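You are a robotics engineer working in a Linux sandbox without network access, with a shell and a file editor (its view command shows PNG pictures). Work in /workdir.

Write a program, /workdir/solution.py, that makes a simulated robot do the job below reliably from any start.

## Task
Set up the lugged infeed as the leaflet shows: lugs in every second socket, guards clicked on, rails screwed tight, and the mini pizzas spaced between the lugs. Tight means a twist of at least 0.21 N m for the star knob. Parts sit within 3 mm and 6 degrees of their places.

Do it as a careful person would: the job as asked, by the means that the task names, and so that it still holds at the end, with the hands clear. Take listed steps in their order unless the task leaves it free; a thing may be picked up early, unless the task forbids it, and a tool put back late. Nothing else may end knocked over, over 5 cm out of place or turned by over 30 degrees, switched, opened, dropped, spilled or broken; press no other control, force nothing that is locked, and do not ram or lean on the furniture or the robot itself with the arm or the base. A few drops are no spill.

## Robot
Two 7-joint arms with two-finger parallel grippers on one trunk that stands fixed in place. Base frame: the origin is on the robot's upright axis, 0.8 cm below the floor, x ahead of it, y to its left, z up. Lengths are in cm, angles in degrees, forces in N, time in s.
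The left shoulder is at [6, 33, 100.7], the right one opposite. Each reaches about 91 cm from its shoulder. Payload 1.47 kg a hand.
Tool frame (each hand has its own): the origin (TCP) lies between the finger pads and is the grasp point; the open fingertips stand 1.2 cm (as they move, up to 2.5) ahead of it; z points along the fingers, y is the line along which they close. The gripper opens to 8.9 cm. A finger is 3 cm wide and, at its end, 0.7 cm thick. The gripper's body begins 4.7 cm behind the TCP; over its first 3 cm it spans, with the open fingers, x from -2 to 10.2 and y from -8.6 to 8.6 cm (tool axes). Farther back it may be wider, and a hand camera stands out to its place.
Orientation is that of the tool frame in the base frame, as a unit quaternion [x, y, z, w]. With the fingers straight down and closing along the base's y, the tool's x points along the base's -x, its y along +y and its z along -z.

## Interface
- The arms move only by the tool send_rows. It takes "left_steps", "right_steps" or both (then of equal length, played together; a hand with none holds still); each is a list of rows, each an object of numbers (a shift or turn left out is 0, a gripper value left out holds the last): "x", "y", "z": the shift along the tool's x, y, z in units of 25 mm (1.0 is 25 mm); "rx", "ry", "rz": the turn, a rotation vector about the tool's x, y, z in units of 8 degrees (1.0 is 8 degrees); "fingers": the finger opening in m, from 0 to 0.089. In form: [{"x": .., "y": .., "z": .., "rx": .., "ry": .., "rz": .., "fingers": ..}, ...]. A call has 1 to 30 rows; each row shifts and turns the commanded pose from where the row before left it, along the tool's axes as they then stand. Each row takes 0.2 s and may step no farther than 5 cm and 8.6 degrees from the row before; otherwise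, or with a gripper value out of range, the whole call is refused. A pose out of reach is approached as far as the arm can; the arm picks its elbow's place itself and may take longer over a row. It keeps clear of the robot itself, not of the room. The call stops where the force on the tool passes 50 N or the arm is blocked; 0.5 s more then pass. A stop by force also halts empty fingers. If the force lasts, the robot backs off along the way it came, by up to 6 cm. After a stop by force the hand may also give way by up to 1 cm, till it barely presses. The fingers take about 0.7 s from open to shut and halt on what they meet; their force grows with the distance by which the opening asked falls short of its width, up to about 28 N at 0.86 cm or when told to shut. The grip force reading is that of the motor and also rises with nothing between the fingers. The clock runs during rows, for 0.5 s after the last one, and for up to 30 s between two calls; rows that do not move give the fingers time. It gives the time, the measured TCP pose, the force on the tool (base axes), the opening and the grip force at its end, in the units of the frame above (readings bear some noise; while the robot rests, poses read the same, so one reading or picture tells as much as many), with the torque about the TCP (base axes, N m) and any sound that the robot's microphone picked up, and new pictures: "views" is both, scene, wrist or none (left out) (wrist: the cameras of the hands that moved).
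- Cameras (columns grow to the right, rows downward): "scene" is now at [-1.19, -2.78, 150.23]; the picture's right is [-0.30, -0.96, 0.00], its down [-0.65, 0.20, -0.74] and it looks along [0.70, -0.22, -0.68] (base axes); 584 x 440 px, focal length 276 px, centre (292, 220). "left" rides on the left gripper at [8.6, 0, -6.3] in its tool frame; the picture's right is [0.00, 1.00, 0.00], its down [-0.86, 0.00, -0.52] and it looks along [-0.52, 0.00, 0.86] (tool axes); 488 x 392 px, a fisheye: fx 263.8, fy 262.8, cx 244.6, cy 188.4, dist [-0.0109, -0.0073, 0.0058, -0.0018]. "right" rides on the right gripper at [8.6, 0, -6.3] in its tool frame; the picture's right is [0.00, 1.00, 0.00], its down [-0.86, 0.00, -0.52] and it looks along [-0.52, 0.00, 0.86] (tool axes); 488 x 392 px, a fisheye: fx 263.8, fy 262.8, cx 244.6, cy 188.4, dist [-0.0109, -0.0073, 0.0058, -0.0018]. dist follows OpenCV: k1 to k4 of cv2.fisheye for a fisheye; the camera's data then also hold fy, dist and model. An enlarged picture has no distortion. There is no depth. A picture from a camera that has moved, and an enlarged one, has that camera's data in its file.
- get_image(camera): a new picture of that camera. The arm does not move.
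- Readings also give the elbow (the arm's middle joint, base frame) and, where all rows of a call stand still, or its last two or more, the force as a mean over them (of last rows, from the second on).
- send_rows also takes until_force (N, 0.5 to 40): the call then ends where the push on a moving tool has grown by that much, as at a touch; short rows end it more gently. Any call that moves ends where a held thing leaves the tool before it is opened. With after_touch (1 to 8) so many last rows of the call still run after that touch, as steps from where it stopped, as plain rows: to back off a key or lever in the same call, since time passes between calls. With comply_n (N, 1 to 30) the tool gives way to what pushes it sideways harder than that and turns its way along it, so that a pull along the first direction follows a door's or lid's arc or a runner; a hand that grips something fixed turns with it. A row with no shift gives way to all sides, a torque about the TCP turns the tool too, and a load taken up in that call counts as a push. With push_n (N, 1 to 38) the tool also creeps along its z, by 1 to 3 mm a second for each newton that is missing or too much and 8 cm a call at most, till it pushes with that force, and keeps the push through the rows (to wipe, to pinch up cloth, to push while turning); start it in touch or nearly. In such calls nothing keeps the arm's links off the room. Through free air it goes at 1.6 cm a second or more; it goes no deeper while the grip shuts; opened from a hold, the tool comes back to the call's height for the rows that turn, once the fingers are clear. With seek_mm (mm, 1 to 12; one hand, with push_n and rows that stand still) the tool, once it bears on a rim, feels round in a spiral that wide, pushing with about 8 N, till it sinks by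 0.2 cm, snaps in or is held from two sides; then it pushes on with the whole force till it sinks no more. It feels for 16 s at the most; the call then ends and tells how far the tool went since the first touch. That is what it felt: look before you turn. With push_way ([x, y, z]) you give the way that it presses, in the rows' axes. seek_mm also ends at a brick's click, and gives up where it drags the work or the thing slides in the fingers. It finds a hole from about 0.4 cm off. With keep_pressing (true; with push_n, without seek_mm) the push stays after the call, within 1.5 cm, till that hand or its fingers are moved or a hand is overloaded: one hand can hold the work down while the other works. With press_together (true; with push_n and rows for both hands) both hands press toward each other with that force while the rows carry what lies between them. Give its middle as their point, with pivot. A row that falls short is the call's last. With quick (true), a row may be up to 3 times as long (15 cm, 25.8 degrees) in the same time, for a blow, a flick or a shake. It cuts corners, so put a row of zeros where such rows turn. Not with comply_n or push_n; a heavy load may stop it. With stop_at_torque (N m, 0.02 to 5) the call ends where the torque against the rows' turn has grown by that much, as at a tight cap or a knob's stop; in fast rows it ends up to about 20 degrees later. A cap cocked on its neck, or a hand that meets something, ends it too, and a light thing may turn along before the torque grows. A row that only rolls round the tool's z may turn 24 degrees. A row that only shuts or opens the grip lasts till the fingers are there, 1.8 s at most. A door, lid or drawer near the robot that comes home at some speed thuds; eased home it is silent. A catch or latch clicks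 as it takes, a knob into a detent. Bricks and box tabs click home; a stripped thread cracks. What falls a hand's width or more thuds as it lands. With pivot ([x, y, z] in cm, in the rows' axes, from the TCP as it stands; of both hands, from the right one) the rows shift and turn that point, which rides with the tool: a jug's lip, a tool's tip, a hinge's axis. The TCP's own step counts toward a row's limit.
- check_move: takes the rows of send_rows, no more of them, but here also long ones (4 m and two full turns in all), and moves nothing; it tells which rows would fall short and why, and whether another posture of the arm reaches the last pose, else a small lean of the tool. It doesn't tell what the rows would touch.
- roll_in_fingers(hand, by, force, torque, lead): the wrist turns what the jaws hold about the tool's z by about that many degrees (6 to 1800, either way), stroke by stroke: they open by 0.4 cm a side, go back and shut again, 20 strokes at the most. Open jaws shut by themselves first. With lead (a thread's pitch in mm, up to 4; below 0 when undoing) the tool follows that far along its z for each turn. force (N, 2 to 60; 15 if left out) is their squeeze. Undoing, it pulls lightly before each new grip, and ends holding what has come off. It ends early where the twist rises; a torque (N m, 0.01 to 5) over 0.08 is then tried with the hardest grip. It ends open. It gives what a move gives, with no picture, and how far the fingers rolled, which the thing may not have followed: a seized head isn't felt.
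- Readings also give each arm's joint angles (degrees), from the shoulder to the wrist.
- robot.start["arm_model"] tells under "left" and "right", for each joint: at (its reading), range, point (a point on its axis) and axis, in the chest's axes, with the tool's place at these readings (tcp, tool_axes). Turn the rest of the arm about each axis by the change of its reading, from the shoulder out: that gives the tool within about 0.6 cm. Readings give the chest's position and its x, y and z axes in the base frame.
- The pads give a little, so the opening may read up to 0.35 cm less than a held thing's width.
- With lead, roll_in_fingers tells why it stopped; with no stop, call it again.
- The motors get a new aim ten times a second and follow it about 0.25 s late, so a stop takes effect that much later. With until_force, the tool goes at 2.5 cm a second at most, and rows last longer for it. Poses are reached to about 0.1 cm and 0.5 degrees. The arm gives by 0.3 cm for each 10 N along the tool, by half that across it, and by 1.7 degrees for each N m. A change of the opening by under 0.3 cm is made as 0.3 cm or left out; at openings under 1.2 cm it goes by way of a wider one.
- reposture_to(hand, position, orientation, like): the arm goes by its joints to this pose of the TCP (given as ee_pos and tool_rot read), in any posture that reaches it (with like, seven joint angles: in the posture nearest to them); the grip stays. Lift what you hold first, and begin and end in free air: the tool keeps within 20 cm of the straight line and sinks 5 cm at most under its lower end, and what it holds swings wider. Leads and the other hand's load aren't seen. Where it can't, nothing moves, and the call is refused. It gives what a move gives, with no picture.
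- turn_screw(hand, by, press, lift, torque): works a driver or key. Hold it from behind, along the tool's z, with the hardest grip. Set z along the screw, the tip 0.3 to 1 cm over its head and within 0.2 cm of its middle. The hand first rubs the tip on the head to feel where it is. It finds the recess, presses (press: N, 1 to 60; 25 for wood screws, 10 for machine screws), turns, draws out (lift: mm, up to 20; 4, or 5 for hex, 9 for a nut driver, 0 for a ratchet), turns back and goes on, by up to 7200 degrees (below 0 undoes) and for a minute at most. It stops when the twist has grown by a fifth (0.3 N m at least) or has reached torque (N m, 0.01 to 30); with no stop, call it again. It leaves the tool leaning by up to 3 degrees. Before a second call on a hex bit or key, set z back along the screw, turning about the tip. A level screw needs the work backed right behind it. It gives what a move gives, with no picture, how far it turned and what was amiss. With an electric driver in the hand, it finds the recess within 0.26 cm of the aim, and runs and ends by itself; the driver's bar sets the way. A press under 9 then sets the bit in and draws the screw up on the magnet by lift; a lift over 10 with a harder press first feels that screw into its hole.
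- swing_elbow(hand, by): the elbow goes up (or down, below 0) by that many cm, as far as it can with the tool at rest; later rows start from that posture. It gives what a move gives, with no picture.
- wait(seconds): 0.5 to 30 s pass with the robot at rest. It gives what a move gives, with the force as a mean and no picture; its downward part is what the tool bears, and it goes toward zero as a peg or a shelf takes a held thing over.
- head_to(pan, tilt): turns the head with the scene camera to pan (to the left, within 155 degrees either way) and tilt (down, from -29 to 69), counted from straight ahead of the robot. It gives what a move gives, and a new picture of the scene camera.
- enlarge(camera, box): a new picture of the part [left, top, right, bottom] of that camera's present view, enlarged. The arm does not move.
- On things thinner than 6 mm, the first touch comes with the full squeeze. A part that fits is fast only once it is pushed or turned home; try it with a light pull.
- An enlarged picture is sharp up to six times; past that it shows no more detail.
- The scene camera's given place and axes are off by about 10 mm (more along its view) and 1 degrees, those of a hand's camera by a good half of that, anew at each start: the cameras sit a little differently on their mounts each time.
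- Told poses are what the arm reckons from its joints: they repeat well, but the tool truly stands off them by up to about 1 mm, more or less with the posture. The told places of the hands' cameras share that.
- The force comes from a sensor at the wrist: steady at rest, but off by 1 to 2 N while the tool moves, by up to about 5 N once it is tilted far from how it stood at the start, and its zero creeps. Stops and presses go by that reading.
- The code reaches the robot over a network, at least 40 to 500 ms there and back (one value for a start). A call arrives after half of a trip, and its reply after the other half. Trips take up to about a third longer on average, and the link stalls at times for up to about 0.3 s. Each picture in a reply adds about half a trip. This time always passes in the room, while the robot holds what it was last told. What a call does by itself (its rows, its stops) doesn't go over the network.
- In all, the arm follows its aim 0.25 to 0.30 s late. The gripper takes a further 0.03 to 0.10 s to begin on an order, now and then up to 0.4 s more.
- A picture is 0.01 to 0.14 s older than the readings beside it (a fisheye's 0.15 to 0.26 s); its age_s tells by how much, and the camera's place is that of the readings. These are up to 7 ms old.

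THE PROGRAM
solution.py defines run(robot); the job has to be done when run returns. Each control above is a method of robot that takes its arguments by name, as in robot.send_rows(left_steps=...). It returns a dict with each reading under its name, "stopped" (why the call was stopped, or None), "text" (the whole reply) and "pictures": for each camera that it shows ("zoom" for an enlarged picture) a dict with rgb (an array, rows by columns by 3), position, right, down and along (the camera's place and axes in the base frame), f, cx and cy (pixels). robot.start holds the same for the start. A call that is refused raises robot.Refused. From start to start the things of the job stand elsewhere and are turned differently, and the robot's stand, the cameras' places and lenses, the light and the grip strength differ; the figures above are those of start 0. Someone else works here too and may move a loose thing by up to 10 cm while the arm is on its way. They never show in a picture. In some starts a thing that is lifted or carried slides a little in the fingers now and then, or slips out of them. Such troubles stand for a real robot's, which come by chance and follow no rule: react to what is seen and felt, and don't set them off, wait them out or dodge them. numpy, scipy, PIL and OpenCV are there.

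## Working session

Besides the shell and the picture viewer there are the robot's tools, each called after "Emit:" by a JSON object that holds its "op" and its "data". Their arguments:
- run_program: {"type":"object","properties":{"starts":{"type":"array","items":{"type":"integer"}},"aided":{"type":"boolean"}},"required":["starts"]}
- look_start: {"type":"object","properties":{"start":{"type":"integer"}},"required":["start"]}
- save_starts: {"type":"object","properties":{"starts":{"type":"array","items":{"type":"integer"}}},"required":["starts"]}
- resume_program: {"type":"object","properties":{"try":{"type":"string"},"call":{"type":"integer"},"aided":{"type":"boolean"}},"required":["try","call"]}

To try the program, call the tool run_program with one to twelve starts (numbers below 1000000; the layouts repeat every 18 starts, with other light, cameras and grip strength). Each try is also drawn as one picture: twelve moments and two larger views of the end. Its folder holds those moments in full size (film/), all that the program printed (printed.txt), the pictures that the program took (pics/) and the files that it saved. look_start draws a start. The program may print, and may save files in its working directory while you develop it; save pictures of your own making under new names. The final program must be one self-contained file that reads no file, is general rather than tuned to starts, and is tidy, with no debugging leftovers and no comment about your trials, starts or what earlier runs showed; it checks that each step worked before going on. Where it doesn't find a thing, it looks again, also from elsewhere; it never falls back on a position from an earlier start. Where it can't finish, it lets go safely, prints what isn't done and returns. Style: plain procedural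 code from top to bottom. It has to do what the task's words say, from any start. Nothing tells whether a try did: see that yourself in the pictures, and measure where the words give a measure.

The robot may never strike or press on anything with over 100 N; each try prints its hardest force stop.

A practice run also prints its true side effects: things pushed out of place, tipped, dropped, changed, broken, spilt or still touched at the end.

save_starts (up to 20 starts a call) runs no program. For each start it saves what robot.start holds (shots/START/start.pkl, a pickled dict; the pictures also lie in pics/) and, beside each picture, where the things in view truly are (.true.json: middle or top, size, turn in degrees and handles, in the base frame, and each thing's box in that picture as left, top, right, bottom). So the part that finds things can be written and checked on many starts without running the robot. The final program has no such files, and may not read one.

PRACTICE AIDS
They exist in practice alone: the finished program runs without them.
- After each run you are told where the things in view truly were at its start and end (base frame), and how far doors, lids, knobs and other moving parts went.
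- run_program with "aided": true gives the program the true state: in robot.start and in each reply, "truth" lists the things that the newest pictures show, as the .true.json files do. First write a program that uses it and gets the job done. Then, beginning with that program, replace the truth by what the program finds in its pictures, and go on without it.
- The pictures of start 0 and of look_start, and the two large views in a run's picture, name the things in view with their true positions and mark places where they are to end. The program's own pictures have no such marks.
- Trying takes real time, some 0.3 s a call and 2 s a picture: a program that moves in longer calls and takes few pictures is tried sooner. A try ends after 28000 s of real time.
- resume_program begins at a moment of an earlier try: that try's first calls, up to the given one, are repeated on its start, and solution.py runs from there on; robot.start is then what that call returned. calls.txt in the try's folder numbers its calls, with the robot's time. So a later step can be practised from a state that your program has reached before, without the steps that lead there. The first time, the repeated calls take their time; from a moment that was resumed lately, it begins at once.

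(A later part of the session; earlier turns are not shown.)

Emit:
{"op": "run_program", "data": {"starts": [200,201,202,203,204,205,206,207,208]}}

```text
start 200: the program ran to its end; ended at 2145 s after 1316 calls; force stops 0; side effects: none; picture: runs/042_start200/film.png
truly, at the start (base frame, cm): pusher lug middle [57.8, 41.1, 76.1], turned -87.0 degrees; pusher lug middle [58.0, 36.1, 76.1], turned -87.0 degrees; pusher lug middle [62.3, 41.3, 76.1], turned -87.0 degrees; pusher lug middle [62.5, 36.3, 76.1], turned -87.0 degrees; pusher lug middle [66.7, 41.6, 76.1], turned -87.0 degrees; pusher lug middle [67.0, 36.6, 76.1], turned -87.0 degrees; guide rail middle [81.5, 28.2, 73.9], turned -78.0 degrees; guide rail middle [88.1, -20.7, 73.9], turned -88.0 degrees; pepperoni mini pizza middle [61.6, -42.8, 74.8], turned -90.0 degrees; spinach mini pizza middle [77.6, -50.8, 74.8], turned -40.0 degrees; pepperoni mini pizza middle [61.6, -50.8, 74.8], turned 10.0 degrees; spinach mini pizza middle [69.6, -42.8, 74.8], turned 60.0 degrees; pepperoni mini pizza middle [77.6, -42.8, 74.8], turned 110.0 degrees; sprocket guard middle [55.0, 17.1, 74.2], turned -70.0 degrees; sprocket guard middle [57.5, -15.2, 74.2], turned -84.0 degrees; star knob middle [51.7, 26.8, 74.5], turned -160.0 degrees
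truly, at the end (base frame, cm): pusher lug middle [67.2, 24.5, 78.8], turned -87.0 degrees; pusher lug middle [68.8, -5.4, 78.8], turned -87.0 degrees; pusher lug middle [67.7, 14.5, 78.8], turned -87.0 degrees; pusher lug middle [69.3, -15.4, 78.8], turned -87.0 degrees; pusher lug middle [68.3, 4.6, 78.8], turned -87.0 degrees; pusher lug middle [69.9, -25.4, 78.8], turned -87.0 degrees; guide rail middle [62.9, -0.6, 78.9], turned -87.0 degrees; guide rail middle [74.2, -0.1, 78.9], turned 93.0 degrees; pepperoni mini pizza middle [67.5, 19.6, 79.0], turned -16.0 degrees; spinach mini pizza middle [69.2, -10.3, 79.0], turned -26.0 degrees; pepperoni mini pizza middle [69.7, -20.3, 79.0], turned 22.0 degrees; spinach mini pizza middle [68.0, 9.6, 79.0], turned 75.0 degrees; pepperoni mini pizza middle [68.6, -0.4, 79.0], turned 126.0 degrees; sprocket guard middle [67.0, 28.4, 79.2], turned -87.0 degrees; sprocket guard middle [70.1, -29.3, 79.2], turned -87.0 degrees; star knob middle [74.2, 14.9, 80.0], turned -122.0 degrees
263 Trying again, since the guard is not where it was.
1255 Trying again, since the part is not in the fingers.
1312 The infeed is set up.

start 201: the program ran to its end; ended at 3849 s after 2943 calls; force stops 0; side effects: none; picture: runs/042_start201/film.png
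truly, at the start (base frame, cm): pusher lug middle [63.4, 30.7, 77.3], turned -96.0 degrees; pusher lug middle [62.8, 25.7, 77.3], turned -96.0 degrees; pusher lug middle [67.9, 30.2, 77.3], turned -96.0 degrees; pusher lug middle [67.3, 25.2, 77.3], turned -96.0 degrees; pusher lug middle [72.3, 29.7, 77.3], turned -96.0 degrees; pusher lug middle [71.8, 24.7, 77.3], turned -96.0 degrees; guide rail middle [86.8, 9.8, 75.1], turned -91.0 degrees; guide rail middle [79.7, -41.2, 75.1], turned -103.0 degrees; pepperoni mini pizza middle [50.5, -50.2, 76.0], turned -35.0 degrees; spinach mini pizza middle [66.4, -61.6, 76.0], turned -46.0 degrees; pepperoni mini pizza middle [50.5, -60.0, 76.0], turned 4.0 degrees; spinach mini pizza middle [59.2, -52.8, 76.0], turned 54.0 degrees; pepperoni mini pizza middle [67.2, -53.6, 76.0], turned 104.0 degrees; sprocket guard middle [54.3, 8.6, 75.4], turned -117.0 degrees; sprocket guard middle [52.1, -23.0, 75.4], turned -16.0 degrees; star knob middle [56.9, 20.2, 75.7], turned 141.0 degrees
truly, at the end (base frame, cm): pusher lug middle [69.9, 12.8, 80.0], turned -96.0 degrees; pusher lug middle [66.5, -16.9, 80.0], turned -96.0 degrees; pusher lug middle [68.8, 2.9, 80.0], turned -96.0 degrees; pusher lug middle [65.4, -26.9, 80.0], turned -96.0 degrees; pusher lug middle [67.7, -7.0, 80.0], turned -96.0 degrees; pusher lug middle [64.2, -36.9, 80.0], turned -96.0 degrees; guide rail middle [61.5, -11.4, 80.1], turned -97.0 degrees; guide rail middle [72.6, -12.7, 80.1], turned 83.0 degrees; pepperoni mini pizza middle [69.3, 7.8, 80.2], turned -18.0 degrees; spinach mini pizza middle [65.9, -21.9, 80.2], turned -31.0 degrees; pepperoni mini pizza middle [65.0, -32.0, 80.2], turned 34.0 degrees; spinach mini pizza middle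 [68.4, -2.1, 80.2], turned 71.0 degrees; pepperoni mini pizza middle [67.2, -12.0, 80.2], turned 118.0 degrees; sprocket guard middle [70.3, 16.7, 80.4], turned 84.0 degrees; sprocket guard middle [63.8, -40.7, 80.4], turned -96.0 degrees; star knob middle [62.3, 3.6, 81.2], turned 176.0 degrees
2482 Trying again, since the part is not in the fingers.
2939 The infeed is set up.

start 202: the program ran to its end; ended at 2124 s after 1232 calls; force stops 0; side effects: none; picture: runs/042_start202/film.png
truly, at the start (base frame, cm): pusher lug middle [59.4, 37.9, 76.9], turned -90.0 degrees; pusher lug middle [59.4, 32.9, 76.9], turned -90.0 degrees; pusher lug middle [63.9, 37.9, 76.9], turned -90.0 degrees; pusher lug middle [63.9, 32.9, 76.9], turned -90.0 degrees; pusher lug middle [68.4, 37.9, 76.9], turned -90.0 degrees; pusher lug middle [68.4, 32.9, 76.9], turned -90.0 degrees; guide rail middle [87.4, 21.5, 74.8], turned -90.0 degrees; guide rail middle [85.6, -30.0, 74.8], turned -86.0 degrees; pepperoni mini pizza middle [54.4, -39.5, 75.7], turned 128.0 degrees; spinach mini pizza middle [70.6, -52.2, 75.7], turned -53.0 degrees; pepperoni mini pizza middle [55.0, -48.6, 75.7], turned -3.0 degrees; spinach mini pizza middle [63.3, -42.1, 75.7], turned 173.0 degrees; pepperoni mini pizza middle [72.4, -44.4, 75.7], turned 97.0 degrees; sprocket guard middle [55.3, 13.5, 75.0], turned -76.0 degrees; sprocket guard middle [52.4, -26.0, 75.0], turned -98.0 degrees; star knob middle [53.7, 6.7, 75.3], turned 35.0 degrees
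truly, at the end (base frame, cm): pusher lug middle [67.9, 20.9, 79.6], turned -90.0 degrees; pusher lug middle [67.9, -9.2, 79.6], turned -90.0 degrees; pusher lug middle [67.9, 10.9, 79.6], turned -90.0 degrees; pusher lug middle [67.9, -19.1, 79.6], turned -90.0 degrees; pusher lug middle [67.9, 0.9, 79.6], turned -90.0 degrees; pusher lug middle [67.9, -29.2, 79.6], turned -90.0 degrees; guide rail middle [62.2, -4.1, 79.8], turned -90.0 degrees; guide rail middle [73.4, -4.1, 79.8], turned 90.0 degrees; pepperoni mini pizza middle [68.0, 15.9, 79.9], turned -143.0 degrees; spinach mini pizza middle [67.9, -14.2, 79.9], turned -38.0 degrees; pepperoni mini pizza middle [67.9, -24.1, 79.9], turned 11.0 degrees; spinach mini pizza middle [67.9, 5.9, 79.9], turned -172.0 degrees; pepperoni mini pizza middle [67.9, -4.2, 79.9], turned 112.0 degrees; sprocket guard middle [67.9, 24.8, 80.0], turned -90.0 degrees; sprocket guard middle [67.9, -33.0, 80.0], turned -90.0 degrees; star knob middle [74.4, 10.9, 80.8], turned 110.0 degrees
1228 The infeed is set up.

start 203: the program ran to its end; ended at 2504 s after 1237 calls; force stops 0; side effects: none; picture: runs/042_start203/film.png
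truly, at the start (base frame, cm): pusher lug middle [56.7, 48.0, 76.6], turned -88.0 degrees; pusher lug middle [56.9, 43.0, 76.6], turned -88.0 degrees; pusher lug middle [61.2, 48.2, 76.6], turned -88.0 degrees; pusher lug middle [61.4, 43.2, 76.6], turned -88.0 degrees; pusher lug middle [65.7, 48.3, 76.6], turned -88.0 degrees; pusher lug middle [65.9, 43.3, 76.6], turned -88.0 degrees; guide rail middle [80.8, 32.9, 74.4], turned -81.0 degrees; guide rail middle [82.1, -19.4, 74.4], turned -88.0 degrees; pepperoni mini pizza middle [56.8, -33.4, 75.3], turned -102.0 degrees; spinach mini pizza middle [70.8, -44.4, 75.3], turned -52.0 degrees; pepperoni mini pizza middle [55.2, -41.2, 75.3], turned -2.0 degrees; spinach mini pizza middle [64.6, -35.0, 75.3], turned 48.0 degrees; pepperoni mini pizza middle [72.5, -36.6, 75.3], turned 98.0 degrees; sprocket guard middle [52.1, 21.5, 74.7], turned -59.0 degrees; sprocket guard middle [52.7, -11.3, 74.7], turned -45.0 degrees; star knob middle [55.0, 2.3, 75.0], turned -67.0 degrees
truly, at the end (base frame, cm): pusher lug middle [65.8, 31.3, 79.3], turned -88.0 degrees; pusher lug middle [66.7, 1.3, 79.3], turned -88.0 degrees; pusher lug middle [66.1, 21.3, 79.3], turned -88.0 degrees; pusher lug middle [67.0, -8.7, 79.3], turned -88.0 degrees; pusher lug middle [66.4, 11.3, 79.3], turned -88.0 degrees; pusher lug middle [67.3, -18.6, 79.3], turned -88.0 degrees; guide rail middle [72.1, 6.4, 79.4], turned 92.0 degrees; guide rail middle [60.9, 6.2, 79.4], turned -88.0 degrees; pepperoni mini pizza middle [65.9, 26.3, 79.5], turned -25.0 degrees; spinach mini pizza middle [66.9, -3.7, 79.5], turned -36.0 degrees; pepperoni mini pizza middle [67.3, -13.6, 79.5], turned 13.0 degrees; spinach mini pizza middle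 [66.3, 16.3, 79.5], turned 124.0 degrees; pepperoni mini pizza middle [66.6, 6.3, 79.5], turned 99.0 degrees; sprocket guard middle [65.6, 35.2, 79.7], turned 92.0 degrees; sprocket guard middle [67.4, -22.6, 79.7], turned 92.0 degrees; star knob middle [73.5, -8.5, 80.5], turned -29.0 degrees
386 Trying again, since the part is not in the fingers.
1233 The infeed is set up.

start 204: the program ran to its end; ended at 2139 s after 1360 calls; force stops 0; side effects: none; picture: runs/042_start204/film.png
truly, at the start (base frame, cm): pusher lug middle [57.1, 33.9, 77.7], turned -86.0 degrees; pusher lug middle [57.4, 28.9, 77.7], turned -86.0 degrees; pusher lug middle [61.5, 34.3, 77.7], turned -86.0 degrees; pusher lug middle [61.9, 29.3, 77.7], turned -86.0 degrees; pusher lug middle [66.0, 34.6, 77.7], turned -86.0 degrees; pusher lug middle [66.4, 29.6, 77.7], turned -86.0 degrees; guide rail middle [83.8, 17.3, 75.5], turned -86.0 degrees; guide rail middle [86.6, -29.4, 75.5], turned -95.0 degrees; pepperoni mini pizza middle [58.0, -52.3, 76.4], turned -81.0 degrees; spinach mini pizza middle [76.6, -58.1, 76.4], turned 173.0 degrees; pepperoni mini pizza middle [59.3, -60.2, 76.4], turned 19.0 degrees; spinach mini pizza middle [65.9, -51.0, 76.4], turned 69.0 degrees; pepperoni mini pizza middle [73.8, -49.6, 76.4], turned 119.0 degrees; sprocket guard middle [55.7, 9.6, 75.8], turned -84.0 degrees; sprocket guard middle [56.3, -18.6, 75.8], turned -94.0 degrees; star knob middle [52.6, -3.8, 76.1], turned -152.0 degrees
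truly, at the end (base frame, cm): pusher lug middle [66.8, 17.6, 80.4], turned -85.0 degrees; pusher lug middle [69.0, -12.3, 80.4], turned -86.0 degrees; pusher lug middle [67.6, 7.7, 80.4], turned -85.0 degrees; pusher lug middle [69.8, -22.3, 80.4], turned -86.0 degrees; pusher lug middle [68.3, -2.3, 80.4], turned -86.0 degrees; pusher lug middle [70.6, -32.2, 80.4], turned -86.0 degrees; guide rail middle [63.0, -7.7, 80.5], turned -86.0 degrees; guide rail middle [74.3, -6.9, 80.5], turned 94.0 degrees; pepperoni mini pizza middle [68.8, -7.4, 80.6], turned -52.0 degrees; spinach mini pizza middle [69.5, -17.4, 80.6], turned -136.0 degrees; pepperoni mini pizza middle [70.3, -27.3, 80.6], turned 50.0 degrees; spinach mini pizza middle [67.9, 2.6, 80.6], turned 83.0 degrees; pepperoni mini pizza middle [67.3, 12.6, 80.6], turned 134.0 degrees; sprocket guard middle [66.5, 21.5, 80.8], turned -86.0 degrees; sprocket guard middle [70.8, -36.1, 80.8], turned 94.0 degrees; star knob middle [61.1, 7.2, 81.6], turned -53.0 degrees
271 Trying again, since the guard is not where it was.
1200 Trying again, since the part is not in the fingers.
1245 Trying again, since the part is not in the fingers.
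1270 Trying again, since the part is not in the fingers.
1356 The infeed is set up.

start 205: the program ran to its end; ended at 2398 s after 1321 calls; force stops 0; side effects: none; picture: runs/042_start205/film.png
truly, at the start (base frame, cm): pusher lug middle [59.2, 31.6, 77.9], turned -93.0 degrees; pusher lug middle [58.9, 26.6, 77.9], turned -93.0 degrees; pusher lug middle [63.7, 31.4, 77.9], turned -93.0 degrees; pusher lug middle [63.4, 26.4, 77.9], turned -93.0 degrees; pusher lug middle [68.2, 31.2, 77.9], turned -93.0 degrees; pusher lug middle [67.9, 26.2, 77.9], turned -93.0 degrees; guide rail middle [83.8, 17.0, 75.8], turned -100.0 degrees; guide rail middle [79.6, -34.5, 75.8], turned -87.0 degrees; pepperoni mini pizza middle [51.6, -50.8, 76.6], turned -86.0 degrees; spinach mini pizza middle [68.1, -57.7, 76.6], turned -36.0 degrees; pepperoni mini pizza middle [52.1, -58.8, 76.6], turned 14.0 degrees; spinach mini pizza middle [59.6, -50.3, 76.6], turned 64.0 degrees; pepperoni mini pizza middle [67.6, -49.7, 76.6], turned 114.0 degrees; sprocket guard middle [51.3, 8.2, 76.0], turned -98.0 degrees; sprocket guard middle [51.8, -26.7, 76.0], turned -102.0 degrees; star knob middle [54.7, 1.1, 76.3], turned 167.0 degrees
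truly, at the end (base frame, cm): pusher lug middle [66.9, 14.3, 80.6], turned -93.0 degrees; pusher lug middle [65.5, -15.7, 80.6], turned -93.0 degrees; pusher lug middle [66.4, 4.3, 80.6], turned -93.0 degrees; pusher lug middle [65.0, -25.7, 80.6], turned -93.0 degrees; pusher lug middle [66.0, -5.8, 80.6], turned -93.0 degrees; pusher lug middle [64.6, -35.7, 80.6], turned -92.0 degrees; guide rail middle [60.1, -10.4, 80.7], turned -93.0 degrees; guide rail middle [71.3, -10.9, 80.7], turned 87.0 degrees; pepperoni mini pizza middle [65.7, -10.6, 80.8], turned -70.0 degrees; spinach mini pizza middle [65.3, -20.7, 80.8], turned -21.0 degrees; pepperoni mini pizza middle [64.8, -30.7, 80.8], turned 44.0 degrees; spinach mini pizza middle [66.2, -0.7, 80.8], turned 78.0 degrees; pepperoni mini pizza middle [66.7, 9.2, 80.8], turned 129.0 degrees; sprocket guard middle [67.1, 18.1, 81.0], turned -93.0 degrees; sprocket guard middle [64.4, -39.6, 81.0], turned -93.0 degrees; star knob middle [72.9, 4.0, 81.8], turned 176.0 degrees
1192 Trying again, since the pizza is not where it was.
1215 Trying again, since the part is not in the fingers.
1317 The infeed is set up.

start 206: the program ran to its end; ended at 2128 s after 1306 calls; force stops 0; side effects: none; picture: runs/042_start206/film.png
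truly, at the start (base frame, cm): pusher lug middle [58.6, 39.3, 76.7], turned -91.0 degrees; pusher lug middle [58.6, 34.3, 76.7], turned -91.0 degrees; pusher lug middle [63.1, 39.2, 76.7], turned -91.0 degrees; pusher lug middle [63.1, 34.2, 76.7], turned -91.0 degrees; pusher lug middle [67.6, 39.2, 76.7], turned -91.0 degrees; pusher lug middle [67.6, 34.2, 76.7], turned -91.0 degrees; guide rail middle [82.4, 26.2, 74.5], turned -89.0 degrees; guide rail middle [85.7, -20.4, 74.5], turned -93.0 degrees; pepperoni mini pizza middle [51.8, -43.9, 75.4], turned 160.0 degrees; spinach mini pizza middle [68.9, -52.4, 75.4], turned -151.0 degrees; pepperoni mini pizza middle [53.6, -52.4, 75.4], turned 13.0 degrees; spinach mini pizza middle [61.3, -44.1, 75.4], turned 63.0 degrees; pepperoni mini pizza middle [69.3, -43.7, 75.4], turned 113.0 degrees; sprocket guard middle [54.9, 15.8, 74.8], turned 72.0 degrees; sprocket guard middle [53.3, -20.7, 74.8], turned -85.0 degrees; star knob middle [55.2, -11.7, 75.1], turned 173.0 degrees
truly, at the end (base frame, cm): pusher lug middle [67.0, 22.2, 79.4], turned -90.0 degrees; pusher lug middle [66.6, -7.8, 79.4], turned -91.0 degrees; pusher lug middle [66.9, 12.2, 79.4], turned -91.0 degrees; pusher lug middle [66.6, -17.8, 79.4], turned -90.0 degrees; pusher lug middle [66.8, 2.2, 79.4], turned -91.0 degrees; pusher lug middle [66.5, -27.8, 79.4], turned -90.0 degrees; guide rail middle [61.0, -2.8, 79.5], turned -91.0 degrees; guide rail middle [72.3, -2.8, 79.5], turned 89.0 degrees; pepperoni mini pizza middle [66.8, -2.8, 79.6], turned 168.0 degrees; spinach mini pizza middle [66.6, -12.8, 79.6], turned -136.0 degrees; pepperoni mini pizza middle [66.5, -22.8, 79.6], turned 27.0 degrees; spinach mini pizza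 middle [66.9, 7.3, 79.6], turned 78.0 degrees; pepperoni mini pizza middle [66.8, 17.2, 79.6], turned 152.0 degrees; sprocket guard middle [67.0, 26.1, 79.8], turned -91.0 degrees; sprocket guard middle [66.5, -31.7, 79.8], turned -91.0 degrees; star knob middle [73.1, -17.9, 80.6], turned -129.0 degrees
922 Trying again, since the knob is not where it was.
1058 Trying again, since the part is not in the fingers.
1103 Trying again, since the part is not in the fingers.
1156 Trying again, since the part is not in the fingers.
1202 Trying again, since the part is not in the fingers.
1302 The infeed is set up.

start 207: the program ran to its end; ended at 2053 s after 1273 calls; force stops 0; side effects: none; picture: runs/042_start207/film.png
truly, at the start (base frame, cm): pusher lug middle [63.2, 35.2, 77.1], turned -95.0 degrees; pusher lug middle [62.8, 30.2, 77.1], turned -95.0 degrees; pusher lug middle [67.7, 34.8, 77.1], turned -95.0 degrees; pusher lug middle [67.2, 29.9, 77.1], turned -95.0 degrees; pusher lug middle [72.1, 34.5, 77.1], turned -95.0 degrees; pusher lug middle [71.7, 29.5, 77.1], turned -95.0 degrees; guide rail middle [85.2, 14.2, 75.0], turned -102.0 degrees; guide rail middle [82.0, -37.1, 75.0], turned -98.0 degrees; pepperoni mini pizza middle [54.0, -48.6, 75.9], turned -104.0 degrees; spinach mini pizza middle [67.6, -60.1, 75.9], turned -54.0 degrees; pepperoni mini pizza middle [52.1, -56.3, 75.9], turned -4.0 degrees; spinach mini pizza middle [61.7, -50.5, 75.9], turned 46.0 degrees; pepperoni mini pizza middle [69.5, -52.4, 75.9], turned 96.0 degrees; sprocket guard middle [54.8, 13.3, 75.2], turned -85.0 degrees; sprocket guard middle [52.5, -26.6, 75.2], turned -14.0 degrees; star knob middle [57.0, 34.5, 75.6], turned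 -152.0 degrees
truly, at the end (base frame, cm): pusher lug middle [70.2, 17.6, 79.8], turned -95.0 degrees; pusher lug middle [67.7, -12.4, 79.8], turned -95.0 degrees; pusher lug middle [69.4, 7.6, 79.8], turned -95.0 degrees; pusher lug middle [66.9, -22.3, 79.8], turned -95.0 degrees; pusher lug middle [68.6, -2.3, 79.8], turned -95.0 degrees; pusher lug middle [66.0, -32.3, 79.8], turned -95.0 degrees; guide rail middle [62.6, -6.8, 80.0], turned -95.0 degrees; guide rail middle [73.7, -7.8, 80.0], turned 85.0 degrees; pepperoni mini pizza middle [69.9, 12.6, 80.1], turned -28.0 degrees; spinach mini pizza middle [67.3, -17.3, 80.1], turned -39.0 degrees; pepperoni mini pizza middle [66.5, -27.2, 80.1], turned 11.0 degrees; spinach mini pizza middle [68.9, 2.6, 80.1], turned 61.0 degrees; pepperoni mini pizza middle [68.1, -7.3, 80.1], turned 112.0 degrees; sprocket guard middle [70.5, 21.5, 80.3], turned -95.0 degrees; sprocket guard middle [65.7, -36.1, 80.3], turned 85.0 degrees; star knob middle [62.9, 8.2, 81.1], turned -129.0 degrees
271 Trying again, since the guard is not where it was.
1269 The infeed is set up.

start 208: the program ran to its end; ended at 2601 s after 1395 calls; force stops 0; side effects: none; picture: runs/042_start208/film.png
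truly, at the start (base frame, cm): pusher lug middle [60.9, 43.8, 76.7], turned -92.0 degrees; pusher lug middle [60.7, 38.8, 76.7], turned -92.0 degrees; pusher lug middle [65.4, 43.6, 76.7], turned -92.0 degrees; pusher lug middle [65.2, 38.6, 76.7], turned -92.0 degrees; pusher lug middle [69.9, 43.5, 76.7], turned -92.0 degrees; pusher lug middle [69.7, 38.5, 76.7], turned -92.0 degrees; guide rail middle [87.1, 26.4, 74.6], turned -93.0 degrees; guide rail middle [85.7, -26.0, 74.6], turned -96.0 degrees; pepperoni mini pizza middle [54.6, -37.2, 75.5], turned -101.0 degrees; spinach mini pizza middle [73.2, -46.9, 75.5], turned -40.0 degrees; pepperoni mini pizza middle [55.3, -47.4, 75.5], turned 166.0 degrees; spinach mini pizza middle [65.2, -38.9, 75.5], turned 60.0 degrees; pepperoni mini pizza middle [73.2, -38.9, 75.5], turned 110.0 degrees; sprocket guard middle [54.1, 19.4, 74.8], turned -111.0 degrees; sprocket guard middle [51.9, -15.5, 74.8], turned -86.0 degrees; star knob middle [56.3, -8.7, 75.1], turned -67.0 degrees
truly, at the end (base frame, cm): pusher lug middle [68.8, 26.5, 79.4], turned -92.0 degrees; pusher lug middle [67.7, -3.5, 79.4], turned 88.0 degrees; pusher lug middle [68.4, 16.5, 79.4], turned -92.0 degrees; pusher lug middle [67.3, -13.5, 79.4], turned -92.0 degrees; pusher lug middle [68.1, 6.5, 79.4], turned -92.0 degrees; pusher lug middle [67.0, -23.5, 79.4], turned -92.0 degrees; guide rail middle [73.5, 1.4, 79.6], turned 88.0 degrees; guide rail middle [62.3, 1.7, 79.6], turned -92.0 degrees; pepperoni mini pizza middle [68.6, 21.5, 79.7], turned -31.0 degrees; spinach mini pizza middle [67.6, -8.4, 79.7], turned -25.0 degrees; pepperoni mini pizza middle [67.2, -18.5, 79.7], turned -179.0 degrees; spinach mini pizza middle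 [68.3, 11.6, 79.7], turned 134.0 degrees; pepperoni mini pizza middle [67.9, 1.6, 79.7], turned 110.0 degrees; sprocket guard middle [68.9, 30.4, 79.8], turned 88.0 degrees; sprocket guard middle [66.9, -27.4, 79.8], turned -92.0 degrees; star knob middle [73.8, -13.7, 80.6], turned -8.0 degrees
184 Trying again, since the part is not in the fingers.
1391 The infeed is set up.
```

```bash
cd /workdir && ls && cat dev/summ.py && python3 dev/summ.py 042_start201 | head -120
```

```text
dev
pics
runs
shots
solution.py
src
start0
import sys,re
# one line per leg: part, arm, pitch, taps, result
for d in sys.argv[1:]:
    print('==',d); out=''
    cal={}
    L=open(f'/workdir/runs/{d}/log.txt').read().splitlines()
    for i,l in enumerate(L):
        b=l[12:].strip(); n=l[:4].strip()
        if b.startswith('adjust'): cal[b.split()[1]]=b.split('->')[1]+L[i+1][12:].strip()
        elif b.startswith('> fit') or b.startswith('> lay') or b.startswith('> draw'):
            for k,v in cal.items(): print(k,v)
            cal={}
            if out: print(out)
            m=re.search(r'\((-?[\d.]+),(-?[\d.]+)',b); out=f'{n} {" ".join(b.split("(")[0].split()[1:])} {float(m[1]):.0f},{float(m[2]):.0f}:' if m else f'{n} {b}'
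        elif b.startswith('route'):
            m=re.search(r'leg\[(\w)\w+ c(\S+) grasp\(.*?t([\d.]+)\)',b); out+=f' [{m[1]}{180-float(m[3]):.0f}]' if m else ' [none]'
        elif b.startswith(('> drag_r','> carry_r','> seat_r')): out+=' ['+b[2]+']'
        elif b.startswith(('> free','> dislodge','> slide_p')): out+=' '+b.split()[1].upper()+(b[8:] if 'free' in b else '')
        elif b.startswith('INHAND'):
            v=[float(x) for x in re.findall(r'-?[\d.]+',b)]
            if max(map(abs,v[:3]))>.28 or v[3]>2: out+=' {'+b+'}'
        elif b.startswith('held_twist'): out+=b.split('->')[1].strip().replace('0.','.')
        elif b.startswith('twist'): out+='+' if '-> True' in b else ' T'+re.search(r'T\[(.*?)\]',b)[1].split()[-1]
        elif b.startswith('lower'): out+=' '+b.split('->')[1].split()[0]
        elif b.startswith('q '): out+=' q'+b[2:] if float(b[2:])<.8 else ''
        elif b.startswith(('PRINT','STOP','REFUSED')) and 'torque grew' not in b: out+=f' <{n} {b.replace("PRINT Trying again, since ","").split("hand): ")[-1][:45]}>'
        elif b.startswith('HEARD'): out+=' '+b[15:-2]
        elif b.startswith('look_down'): out+=' L'
        elif b.startswith('best_posture'): out+=' E'+b.split('->')[1].split(',')[0].strip(' (')
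        elif b.startswith('examine') and '?' not in b: out+='='+b[10:].split('->')[0].strip()
        elif b.startswith('END') or 'Error' in l or 'Unfinished' in l: out+='\n'+l
    print(out)
== 042_start201
right  0.01[11, 3, 3, 3, 3, 3, 3, 3] [-0.01 -0.28  0.58] [ 0.16 -0.6   0.4 ] (67.01,-12.06,79.07 y-96.4 t0.0) -96.45
left  0.03[11, 2, 3, 3, 3, 3, 3, 3] [-0.58 -0.39  0.17] [-1.06 -0.23 -0.61] (66.93,-12.01,79.20 y-96.7 t0.0) -96.7
 -0.14 -0.62 L L L L L L L
113 fit . lug 25,0: [l4] 0.01 [r0] 1.27 0.99 1.05 1.07 0.04
164 fit . lug 15,0: [l4] 0.04 [r0] 1.06 0.01
204 fit . lug 5,0: [l22] 0.06
222 fit . lug -5,0: [l8] q0.76 0.03
239 fit . lug -15,0: [l0] -0.01
254 fit . lug -25,0: [l0] 0.03
272 fit . guard 29,0: [r0] 0.11 0.11 snap <300 the held thing left the tool; the commanded p>
304 fit . guard -29,0: [l0] -0.01 0.05 snap
332 fit_rail . rail 25,17: -0.15 [c] 0.01 -0.10 [s] 0.01
385 fit_rail . rail -25,17: -0.10 [d] -0.24 [c] -0.12 -0.13 [s] 0.77 1.38 0.88 1.22 1.40 1.40 -0.00
469 fit_rail . rail 0,4:
472 fit . knob 15,7: [r0] 0.21+++++++++++++++++++ T-0.31+.17+.18+.29+.28+.16+.14+.24+.13+.12+-.04+.13+.23+.18+.08+-.09 T-0.54+.03+-.28+-.18+.30+.34+.27+.25+.21+.14+.03+-.01+.14+.16+.14+.10 T-0.45+-.05+-.12+-.15+-.10+.25+.33+.26+.27+.19+.18+.11+-.01+.15+.20+.21 T-0.28+.06++.05+-.02+-.09+-.01+.31+.33+.58
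927 fit . knob 15,-7: [r0] 0.10+++++++++++++++++ T0.04+-.01++.01+.10+.12+.18+.33+.25+.18+.23
1063 fit . knob -15,7: [l30] 0.24+ T0.15++-.24+-.23+-.20+-.25+-.20+-.17+-.19+-.16+-.16+-.20+-.17+-.11+-.10+-.08+-.08++ T0.15++-.20+-.19+-.21+-.20+-.18+-.19+-.19+-.19+-.17+-.15+-.13+-.13+-.11+-.09+-.08++ T0.14+.16++-.17+-.21+-.21+-.22+-.16+-.18+-.17+-.15+-.15+-.11+-.15+-.11+-.07+-.07 T0.15++-.17+-.20+-.21+-.20+-.18+-.20+-.21+-.19+-.21+-.18+-.17+-.15+-.10+-.13+-.12 T0.14++-.23+-.26+-.23+-.27+-.19+-.23+-.23+-.24+-.21+-.19+-.17+-.18+-.12+-.12+-.10++ T0.1+.13+.15+.17++-.24+-.26+-.21+-.21+-.19+-.23+-.23+-.20+-.17+-.17+-.16+-.15 T0.18++-.23+-.22+-.22+-.21+-.19+-.20+-.21+-.17+-.16+-.15+-.18+-.11+-.11+-.12+-.08++ T0.14+.14+.12++-.18+-.22+-.23+-.25+-.22+-.23+-.20+-.20+-.17+-.19+-.16+-.18+-.13++ T0.13++-.24+-.18+-.20+-.20+-.19+-.18+-.24+-.18+-.17+-.15+-.14+-.14+-.14+-.11+-.12++ T0.11++-.19+-.22+-.19+-.21+-.23+-.22+-.25+-.21+-.19+-.19+-.18+-.17+-.15+-.10+-.11++ T0.08++-.08+-.14+-.14+-.17+.08+-.15+.01+.26+.05+.10
2320 fit . knob -15,-7: [l0] 0.23+++++++++++++++++ T0.09++.05+.11+.12+.16+.24+.26+.32+.38
2451 fit . pizza -20,0: [r16] -0.02
2474 fit . pizza -10,0: [r0] <2482 the part is not in the fingers.> L E1.00 [r0] -0.03
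2519 fit . pizza 0,0: [r0] 0.01
2540 fit . pizza 10,0: [r0] -0.02
2561 fit . pizza 20,0: [r0] 0.01
2604 fit . pizza -20,0: [r0] FREE pizza(-20.26,0.23,0.30 y-0.0 t0.0) 1 L E0.98 [r0] FREE pizza(-20.13,0.08,0.30 y-0.0 t0.0) 2 L E0.98 [l0] -0.06 [r0] FREE pizza(-20.24,0.03,0.30 y-0.0 t0.0) 3 L E0.99 [r0] FREE pizza(-20.14,0.02,0.30 y-0.0 t0.0) 4 L E0.99 [l0] -0.09 [r0] FREE pizza(-20.24,0.05,0.30 y-0.0 t0.0) 5 L E0.98 [r0] FREE pizza(-20.19,0.05,0.30 y-0.0 t0.0) 6 L E0.98 [r0] FREE pizza(-20.17,0.05,0.30 y-0.0 t0.0) 7 L E0.98 [r0] FREE pizza(-20.18,-0.00,0.30 y-0.0 t0.0) 8 L E0.98 [r0] FREE pizza(-20.10,-0.06,0.30 y-0.0 t0.0) 9 L E0.98 [l0] -0.01 [r0] FREE pizza(-20.26,-0.02,0.30 y-0.0 t0.0) 10 L E0.98 [r0] FREE pizza(-20.17,-0.01,0.30 y-0.0 t0.0) 11 L E0.99 [l0] -0.04 <2939 PRINT The infeed is set up.>
2943   3849  END cpu 115
```

```bash
cd /workdir && cat src/f_handle.py
```

```text
# ---------------------------------------------------------------- handling the small parts

def inspect(job, arm, part):
    """Measures a part again from close by, or from right above where it doesn't show well so."""
    for moving in (part.kind is PIZZA and on_bed(part.pose), True):
        if moving:
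            hover_over(arm, part.pose[:3, 3] * (1, 1.2, 0), 17)
        view = look_closely(arm, surroundings(arm, part, 1))
        view = masked(job, view, arm.bed, part.pose[2, 3])
        quality, pose = measure([view], part.kind, arm.bed @ part.pose)
        if quality > 0.55:
            part.pose = inv(arm.bed) @ pose
            return
    raise Mishap(f"the {part.kind.name} is not where it was")


def close_on(arm, width, opening=0.0):
    """Shuts the fingers on a part that keeps them this far apart, where that is known."""
    grip(arm, opening)
    arm.width, arm.gripped_at = width or max(arm.opening, 1.2), arm.aim
    check_hold(arm)


def release(arm, opening):
    arm.width = None
    grip(arm, opening)


def squared(held, kind):
    """A part's pose in the tool frame once the jaws have centred it and turned it square."""
    turn = 0 if kind is PIZZA else wrap(bearing(held[1, :3]) - 90, 60 if kind is KNOB else 90)
    return shifted(held @ upright((0, 0, 0), turn), (0, -held[1, 3], 0))


def pick(job, arm, part, grasp):
    """Takes hold of a part; gives its pose in the tool frame."""
    hover = grasp.pose @ frame((0, 0, -HOVER))
    opening = grasp.opening + 0.6 * (part.kind is PIZZA and not on_bed(part.pose))
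    go(arm, within_reach(arm, arm.bed @ part.pose @ hover), opening)
    inspect(job, arm, part)
    pose = arm.bed @ part.pose
    go(arm, pose @ hover, opening)
    if not move(arm, pose @ grasp.pose, 0.4, until_force=6):
        raise Mishap("the fingers met something")
    close_on(arm, *((PIZZA_GRIP, PIZZA_GRIP) if part.kind is PIZZA else (grasp.width, 0)))
    return squared(inv(arm.pose) @ pose, part.kind)


def carry(job, arm, part, held, tool):
    """Lifts the held part and brings it over a pose of the tool, rising only where it has to.

    A pizza goes along the open table in front of the infeed rather than over the lugs.
    """
    if not move(arm, raised(arm.aim, 3), 0.5, until_force=15):
        raise Mishap(f"the {part.kind.name} is stuck")
    corners = [tool]
    if part.kind is PIZZA and not on_bed(part.pose):
        corners[:0] = [shifted(tool, apply(arm.bed, (x, FRONT_Y, 0)) - tool[:3, 3])
                       for x in (part.pose[0, 3], (inv(arm.bed) @ tool)[0, 3])]
    poses = line(arm.aim, corners[0], 2, wrist_spin(arm, corners[0]))
    poses += [pose for a, b in zip(corners, corners[1:]) for pose in line(a, b, 2)]
    points = np.r_[apply(held, bulk(part.kind)), gripper_points(arm.width)]
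    columns = obstacles(job, part)
    if part.kind is LUG:
        columns.append((np.eye(4), np.add(BED_HALF, (4, 0)), 0, 1.5))
    way = [arm.aim]
    for pose in poses:
        pose, rise = raised(pose, way[-1][2, 3] - pose[2, 3]), 0
        while clearance(columns, apply(inv(arm.bed) @ pose, points) + (rise - 1.1) * UP) < 1.2:
            rise += 0.3
        way += line(way[-1], raised(way[-1], rise), 1.2) * (rise > 0) + [raised(pose, rise)]
    follow(arm, way[1:])


def lower(arm, tool, force=4, beyond=0.25):
    """Lowers the tool until what it holds bears on something; gives its height over the pose."""
    move(arm, raised(tool, -beyond), 0.15, until_force=force)
    return arm.pose[2, 3] - tool[2, 3]


def feel_in(arm, tool, rim, slack, force, turns=(0,)):
    """Taps around a pose until the held part sinks past a rim this high above it.

    The taps lie on a grid of shifts and turns, and follow the place that went deepest.
    A touch above the rim shows that the part has slid down in the fingers.
    """
    untried = list(product(range(-5, 6), range(-5, 6), turns))
    best, lowest, slid = np.zeros(3), np.inf, 0.0
    if not move(arm, raised(tool, rim + 1.4), 0.45, until_force=8):
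        raise Mishap("something is in the way")
    for _ in range(40):
        untried.sort(key=lambda trial: norm(trial - best) + 0.2 * norm(trial) + 0.01 * trial[1])
        trial = np.array(untried.pop(0))
        place = turned(tool, 0.4 * trial[2] * UP, tool[:3, 3])
        place = shifted(place, arm.bed[:3, :2] @ trial[:2] * 0.13)
        settle(arm, raised(place, arm.aim[2, 3] - tool[2, 3]))
        height = lower(arm, place, force)
        slid = np.clip(height - rim - 0.1, slid, 1.0)
        if height < slack + slid:
            return
        if height < lowest - 0.06:
            best, lowest = trial, height
        move(arm, raised(place, rim + slid + 0.5))
    raise Mishap("the part did not go in")


def let_go(arm, opening):
    release(arm, opening)
    move(arm, arm.aim @ frame((0, 0, -HOVER)), 1.5)


def has_clicked(arm):
    return "snap" in arm.sounds or "click" in arm.sounds


def press_guard(arm, guard):
    """Presses a guard down with the fingertips, harder and harder, until it clicks."""
    tool = fingertips_on(arm, apply(arm.bed @ guard, (0, 0, 2)), 2)
    grip(arm, 2)
    travel(arm, raised(tool, 2), CARRY_HEIGHT)
    if lower(arm, tool) > 0.7:
        raise Mishap("the guard is not over its block")
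    for force in (16, 23, 30, 38, 38):
        if not has_clicked(arm):
            send(arm, [arm.aim] * 12, push_n=force, push_way=(-tool[2, :3]).tolist())
    move(arm, raised(arm.aim, HOVER), 1)
    if not has_clicked(arm):
        raise Mishap("the guard did not click")
    grip(arm, 6.2)


def twist(arm, axis, angle, step=23.9, **options):
    """Turns the tool about an upright axis; an upright tool turns about its own."""
    leaning = norm(heading_and_swing(arm.aim)[1]) > 1.5
    count = int(np.ceil(abs(angle) / (min(step, 8.4) if leaning else step)))
    return send(arm, [turned(arm.aim, a * UP, axis) if leaning else arm.aim @ upright((0, 0, 0), -a)
                      for a in np.linspace(0, angle, count + 1)[1:]], **options)


def held_twist(arm):
    """The mean of several readings of the torque with which the knob resists."""
    return np.mean([arm.robot.wait(seconds=0.5)[arm.name + "_torque"][2] for _ in range(6)])


def start_thread(arm, rest, axis):
    """Turns the held knob on the tip of its stud, here and there, until it resists a light pull."""
    for trial in sorted(product(range(-2, 3), repeat=2), key=norm):
        shift = arm.bed[:3, :2] @ trial * 0.15
        move(arm, shifted(rest, shift + (arm.aim[2, 3] - rest[2, 3]) * UP))
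        lower(arm, shifted(rest, shift), 3, 0.4)
        move(arm, raised(arm.aim, -0.2))
        pressed = arm.aim
        twist(arm, axis + shift, -60, 8)
        if not move(arm, raised(arm.aim, 1.1), 0.1, until_force=7):
            move(arm, raised(arm.aim, pressed[2, 3] - arm.aim[2, 3]))
            return
        twist(arm, axis + shift, 60)
    raise Mishap("the knob did not catch the thread")


def screw_knob(arm, leg):
    """Screws the held knob down its stud, stroke by stroke, and in small steps once it resists.

    It is done when the twist reads TIGHT, or has read SNUG and the lobes push the pads apart.
    """
    tool, axis = arm.bed @ leg.end @ leg.grasp.pose, (arm.bed @ leg.end)[:3, 3]
    strokes, careful, best, narrowest = 0, 0, 0.0, arm.opening
    while strokes * leg.stroke < 9 * 360:
        done = (heading_and_swing(tool)[0] - heading_and_swing(arm.aim)[0] + 20) % 360 - 20
        if done > leg.stroke - 2:
            strokes += 1
            release(arm, leg.grasp.opening)
            twist(arm, axis, done)
            screwed = THREAD_PITCH * strokes * leg.stroke / 360
            settle(arm, raised(tool, max(0, KNOB_TRAVEL - screwed)))
            close_on(arm, leg.grasp.width)
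            move(arm, raised(arm.aim, -0.15))
            narrowest = min(narrowest, arm.opening)
        elif careful:
            twist(arm, axis, -4, 2)
            careful, best = careful - 1, max(best, held_twist(arm))
            if best > TIGHT or (best > SNUG and arm.opening > narrowest + 0.13):
                return
        else:
            step = 23.9 if (strokes + 1) * leg.stroke < 1700 else 8
            if not twist(arm, axis, done - leg.stroke, step, stop_at_torque=0.12):
                careful = 15
    raise Mishap("the knob did not get tight")


def put(job, arm, part, held, leg):
    """Carries the held part to the leg's end, and fits it there or sets it down."""
    kind, end, tool = part.kind, leg.end, arm.bed @ leg.end @ inv(held)
    if kind.round:
        tool = arm.bed @ end @ leg.grasp.pose
        tool = shifted(tool, (arm.bed @ end - tool @ held)[:3, 3])
    if tilt_of(end) > 45:
        kind, end, held = kind.righted, end @ kind.fall, held @ kind.fall
    to_screw = kind is KNOB and leg.final
    there = distance(part.pose, end) < 0.6
    if to_screw and there and not move(arm, raised(arm.aim, 1), 0.1, until_force=7):
        move(arm, arm.gripped_at)
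    else:
        if not (kind is PIZZA and there):
            carry(job, arm, part, held, tool)
        arm.sounds = ""
        if kind is LUG:
            feel_in(arm, tool, -LUG_SEAT, 0.7, 10)
        elif kind is GUARD and leg.final:
            feel_in(arm, tool, 0.9, 0.6, 10)
        elif to_screw:
            move(arm, raised(tool, KNOB_TRAVEL + 1.2), 0.4, until_force=4)
            start_thread(arm, raised(tool, KNOB_TRAVEL), (arm.bed @ end)[:3, 3])
        elif move(arm, raised(tool, 0.8), 0.4, until_force=4):
            settle(arm, raised(tool, 0.8))
            lower(arm, tool, 3, 0.1 if kind is PIZZA else 0.4)
    if to_screw:
        screw_knob(arm, leg)
    part.kind, part.placed = kind, True
    part.pose = upright(end[:3, 3], yaw_of(inv(arm.bed) @ arm.pose @ held))
    let_go(arm, leg.grasp.opening)
    if kind is GUARD and leg.final:
        press_guard(arm, end)


def dislodge(job, arm, part, grasp):
    """Pinches a part that lies awkwardly and lays it, anyhow, on the open table."""
    columns = obstacles(job, part)
    place = max(box(np.arange(-30, 31), (FRONT_Y,), (TABLE_Z + 0.1,)), key=lambda spot: (
        clearance(columns, spot[None]) - norm(apply(arm.bed, spot) - arm.shoulder) / 50))
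    held = pick(job, arm, part, grasp)
    lowest = apply(part.pose, bulk(part.kind))[:, 2].min()
    shift = place - (*part.pose[:2, 3], lowest)
    tool = shifted(arm.aim, arm.bed[:3, :3] @ shift)
    carry(job, arm, part, held, tool)
    lower(arm, within_reach(arm, tool), 3, 1.5)
    let_go(arm, arm.opening + 1.5)
    part.pose = shifted(part.pose, shift)


def slide(job, arm, part, shift):
    """Draws a part along, with the shut fingertips lightly on its top."""
    def fingertips(spin):
        return [fingertips_on(arm, apply(arm.bed, place), 0, spin) for place in (top, top + shift)]

    def room(spin):
        return min(0.6, *(clearance(columns, apply(inv(arm.bed) @ tool, gripper_points(0)))
                          for tool in fingertips(spin)))

    columns, points = obstacles_near(job, part, part.pose), apply(part.pose, bulk(part.kind))
    top = np.r_[points.mean(0)[:2], points[:, 2].max()]
    start, end = fingertips(max(sorted(range(-90, 90, 15), key=abs), key=room))
    go(arm, raised(start, HOVER), 0)
    move(arm, raised(start, -0.6), 0.1, until_force=2)
    move(arm, raised(end, arm.aim[2, 3] - end[2, 3]), 0.15, push_n=2.5,
         until_force=4 if part.kind is PIZZA else 9)
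    move(arm, raised(arm.aim, HOVER), 1)
    part.pose = shifted(part.pose, shift)


def set_down(arm):
    """Takes whatever the hand still holds back to where it was gripped, and lets go."""
    if holds(arm):
        with suppress(Mishap, arm.robot.Refused):
            away = distance(arm.aim, arm.gripped_at) > 1
            if away and move(arm, raised(arm.aim, 2.5), 0.3, until_force=10):
                travel(arm, within_reach(arm, raised(arm.gripped_at, 2)), 7, 2)
        arm.width = None
        move(arm, raised(arm.aim, TABLE_Z + 2 - (inv(arm.bed) @ arm.aim)[2, 3]), 0.2, until_force=3)
    let_go(arm, max(arm.opening + 1.2, 2.3))


def look_again(job, part):
    """Forgets how a part lay, and looks for it where it was last known to be."""
    forget(job, part)
    job.astray, job.looks = part, 0
    job.ghosts = [ghost for ghost in job.ghosts if distance(ghost.pose, part.pose) > 8]
    note_parts(job, *look_down(job, *part.pose[:2, 3]))


def break_off(arm, part, trouble):
    """Frees the hand after a mishap; a part that slipped out is taken to be under it."""
    print(f"Trying again, since {trouble}.")
    if arm.width is not None and not holds(arm):
        part.pose = inv(arm.bed) @ arm.pose @ inv(arm.gripped_at) @ arm.bed @ part.pose
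    set_down(arm)


def recover(job, arm, part, trouble):
    break_off(arm, part, trouble)
    look_again(job, part)


def free(job, part, attempt):
    """Moves a part that no usual grasp gets at; on the table, pinching and sliding take turns."""
    arm = nearest_arm(job, part.pose[:3, 3])
    on_table = apply(part.pose, bulk(part.kind))[:, 2].min() < TABLE_Z + 0.5
    try:
        if part.kind is PIZZA:
            if on_bed(part.pose):
                x, y = part.pose[:2, 3]
                slide(job, arm, part, (np.clip(round(x, -1), -20, 20) - x, -y, 0))
        elif (way := any_grasp(job, part)).cost < np.inf and (attempt % 2 or not on_table):
            arm = way.arm
            dislodge(job, arm, part, way.grasp)
        elif on_table:
            slide(job, arm, part, way_out(job, part))
        look_again(job, part)
    except (Mishap, job.robot.Refused) as trouble:
        recover(job, arm, part, trouble)


def fit(job, kind, goal, topping=None):
    """Brings a part of a kind to its goal and checks that it sits there."""
    failures = freed = 0
    for _ in range(20):
        part = find(job, kind, goal, topping)
        leg = route(job, part, goal, failures)
        if leg.cost == np.inf:
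            if part.stuck or on_bed(part.pose):
                freed += 1
                free(job, part, freed)
            part.stuck = True
            continue
        try:
            put(job, leg.arm, part, pick(job, leg.arm, part, leg.grasp), leg)
            inspect(job, leg.arm, part)
        except (Mishap, job.robot.Refused) as trouble:
            failures += 1
            recover(job, leg.arm, part, trouble)
            continue
        if leg.final and distance(part.pose, goal) < (0.2 if kind is PIZZA else 0.4):
            part.pose, part.fitted = goal, True
            for other in job.parts:
                other.stuck = False
            return part
    raise Unfinished(f"a {kind.name} could not be fitted")
```

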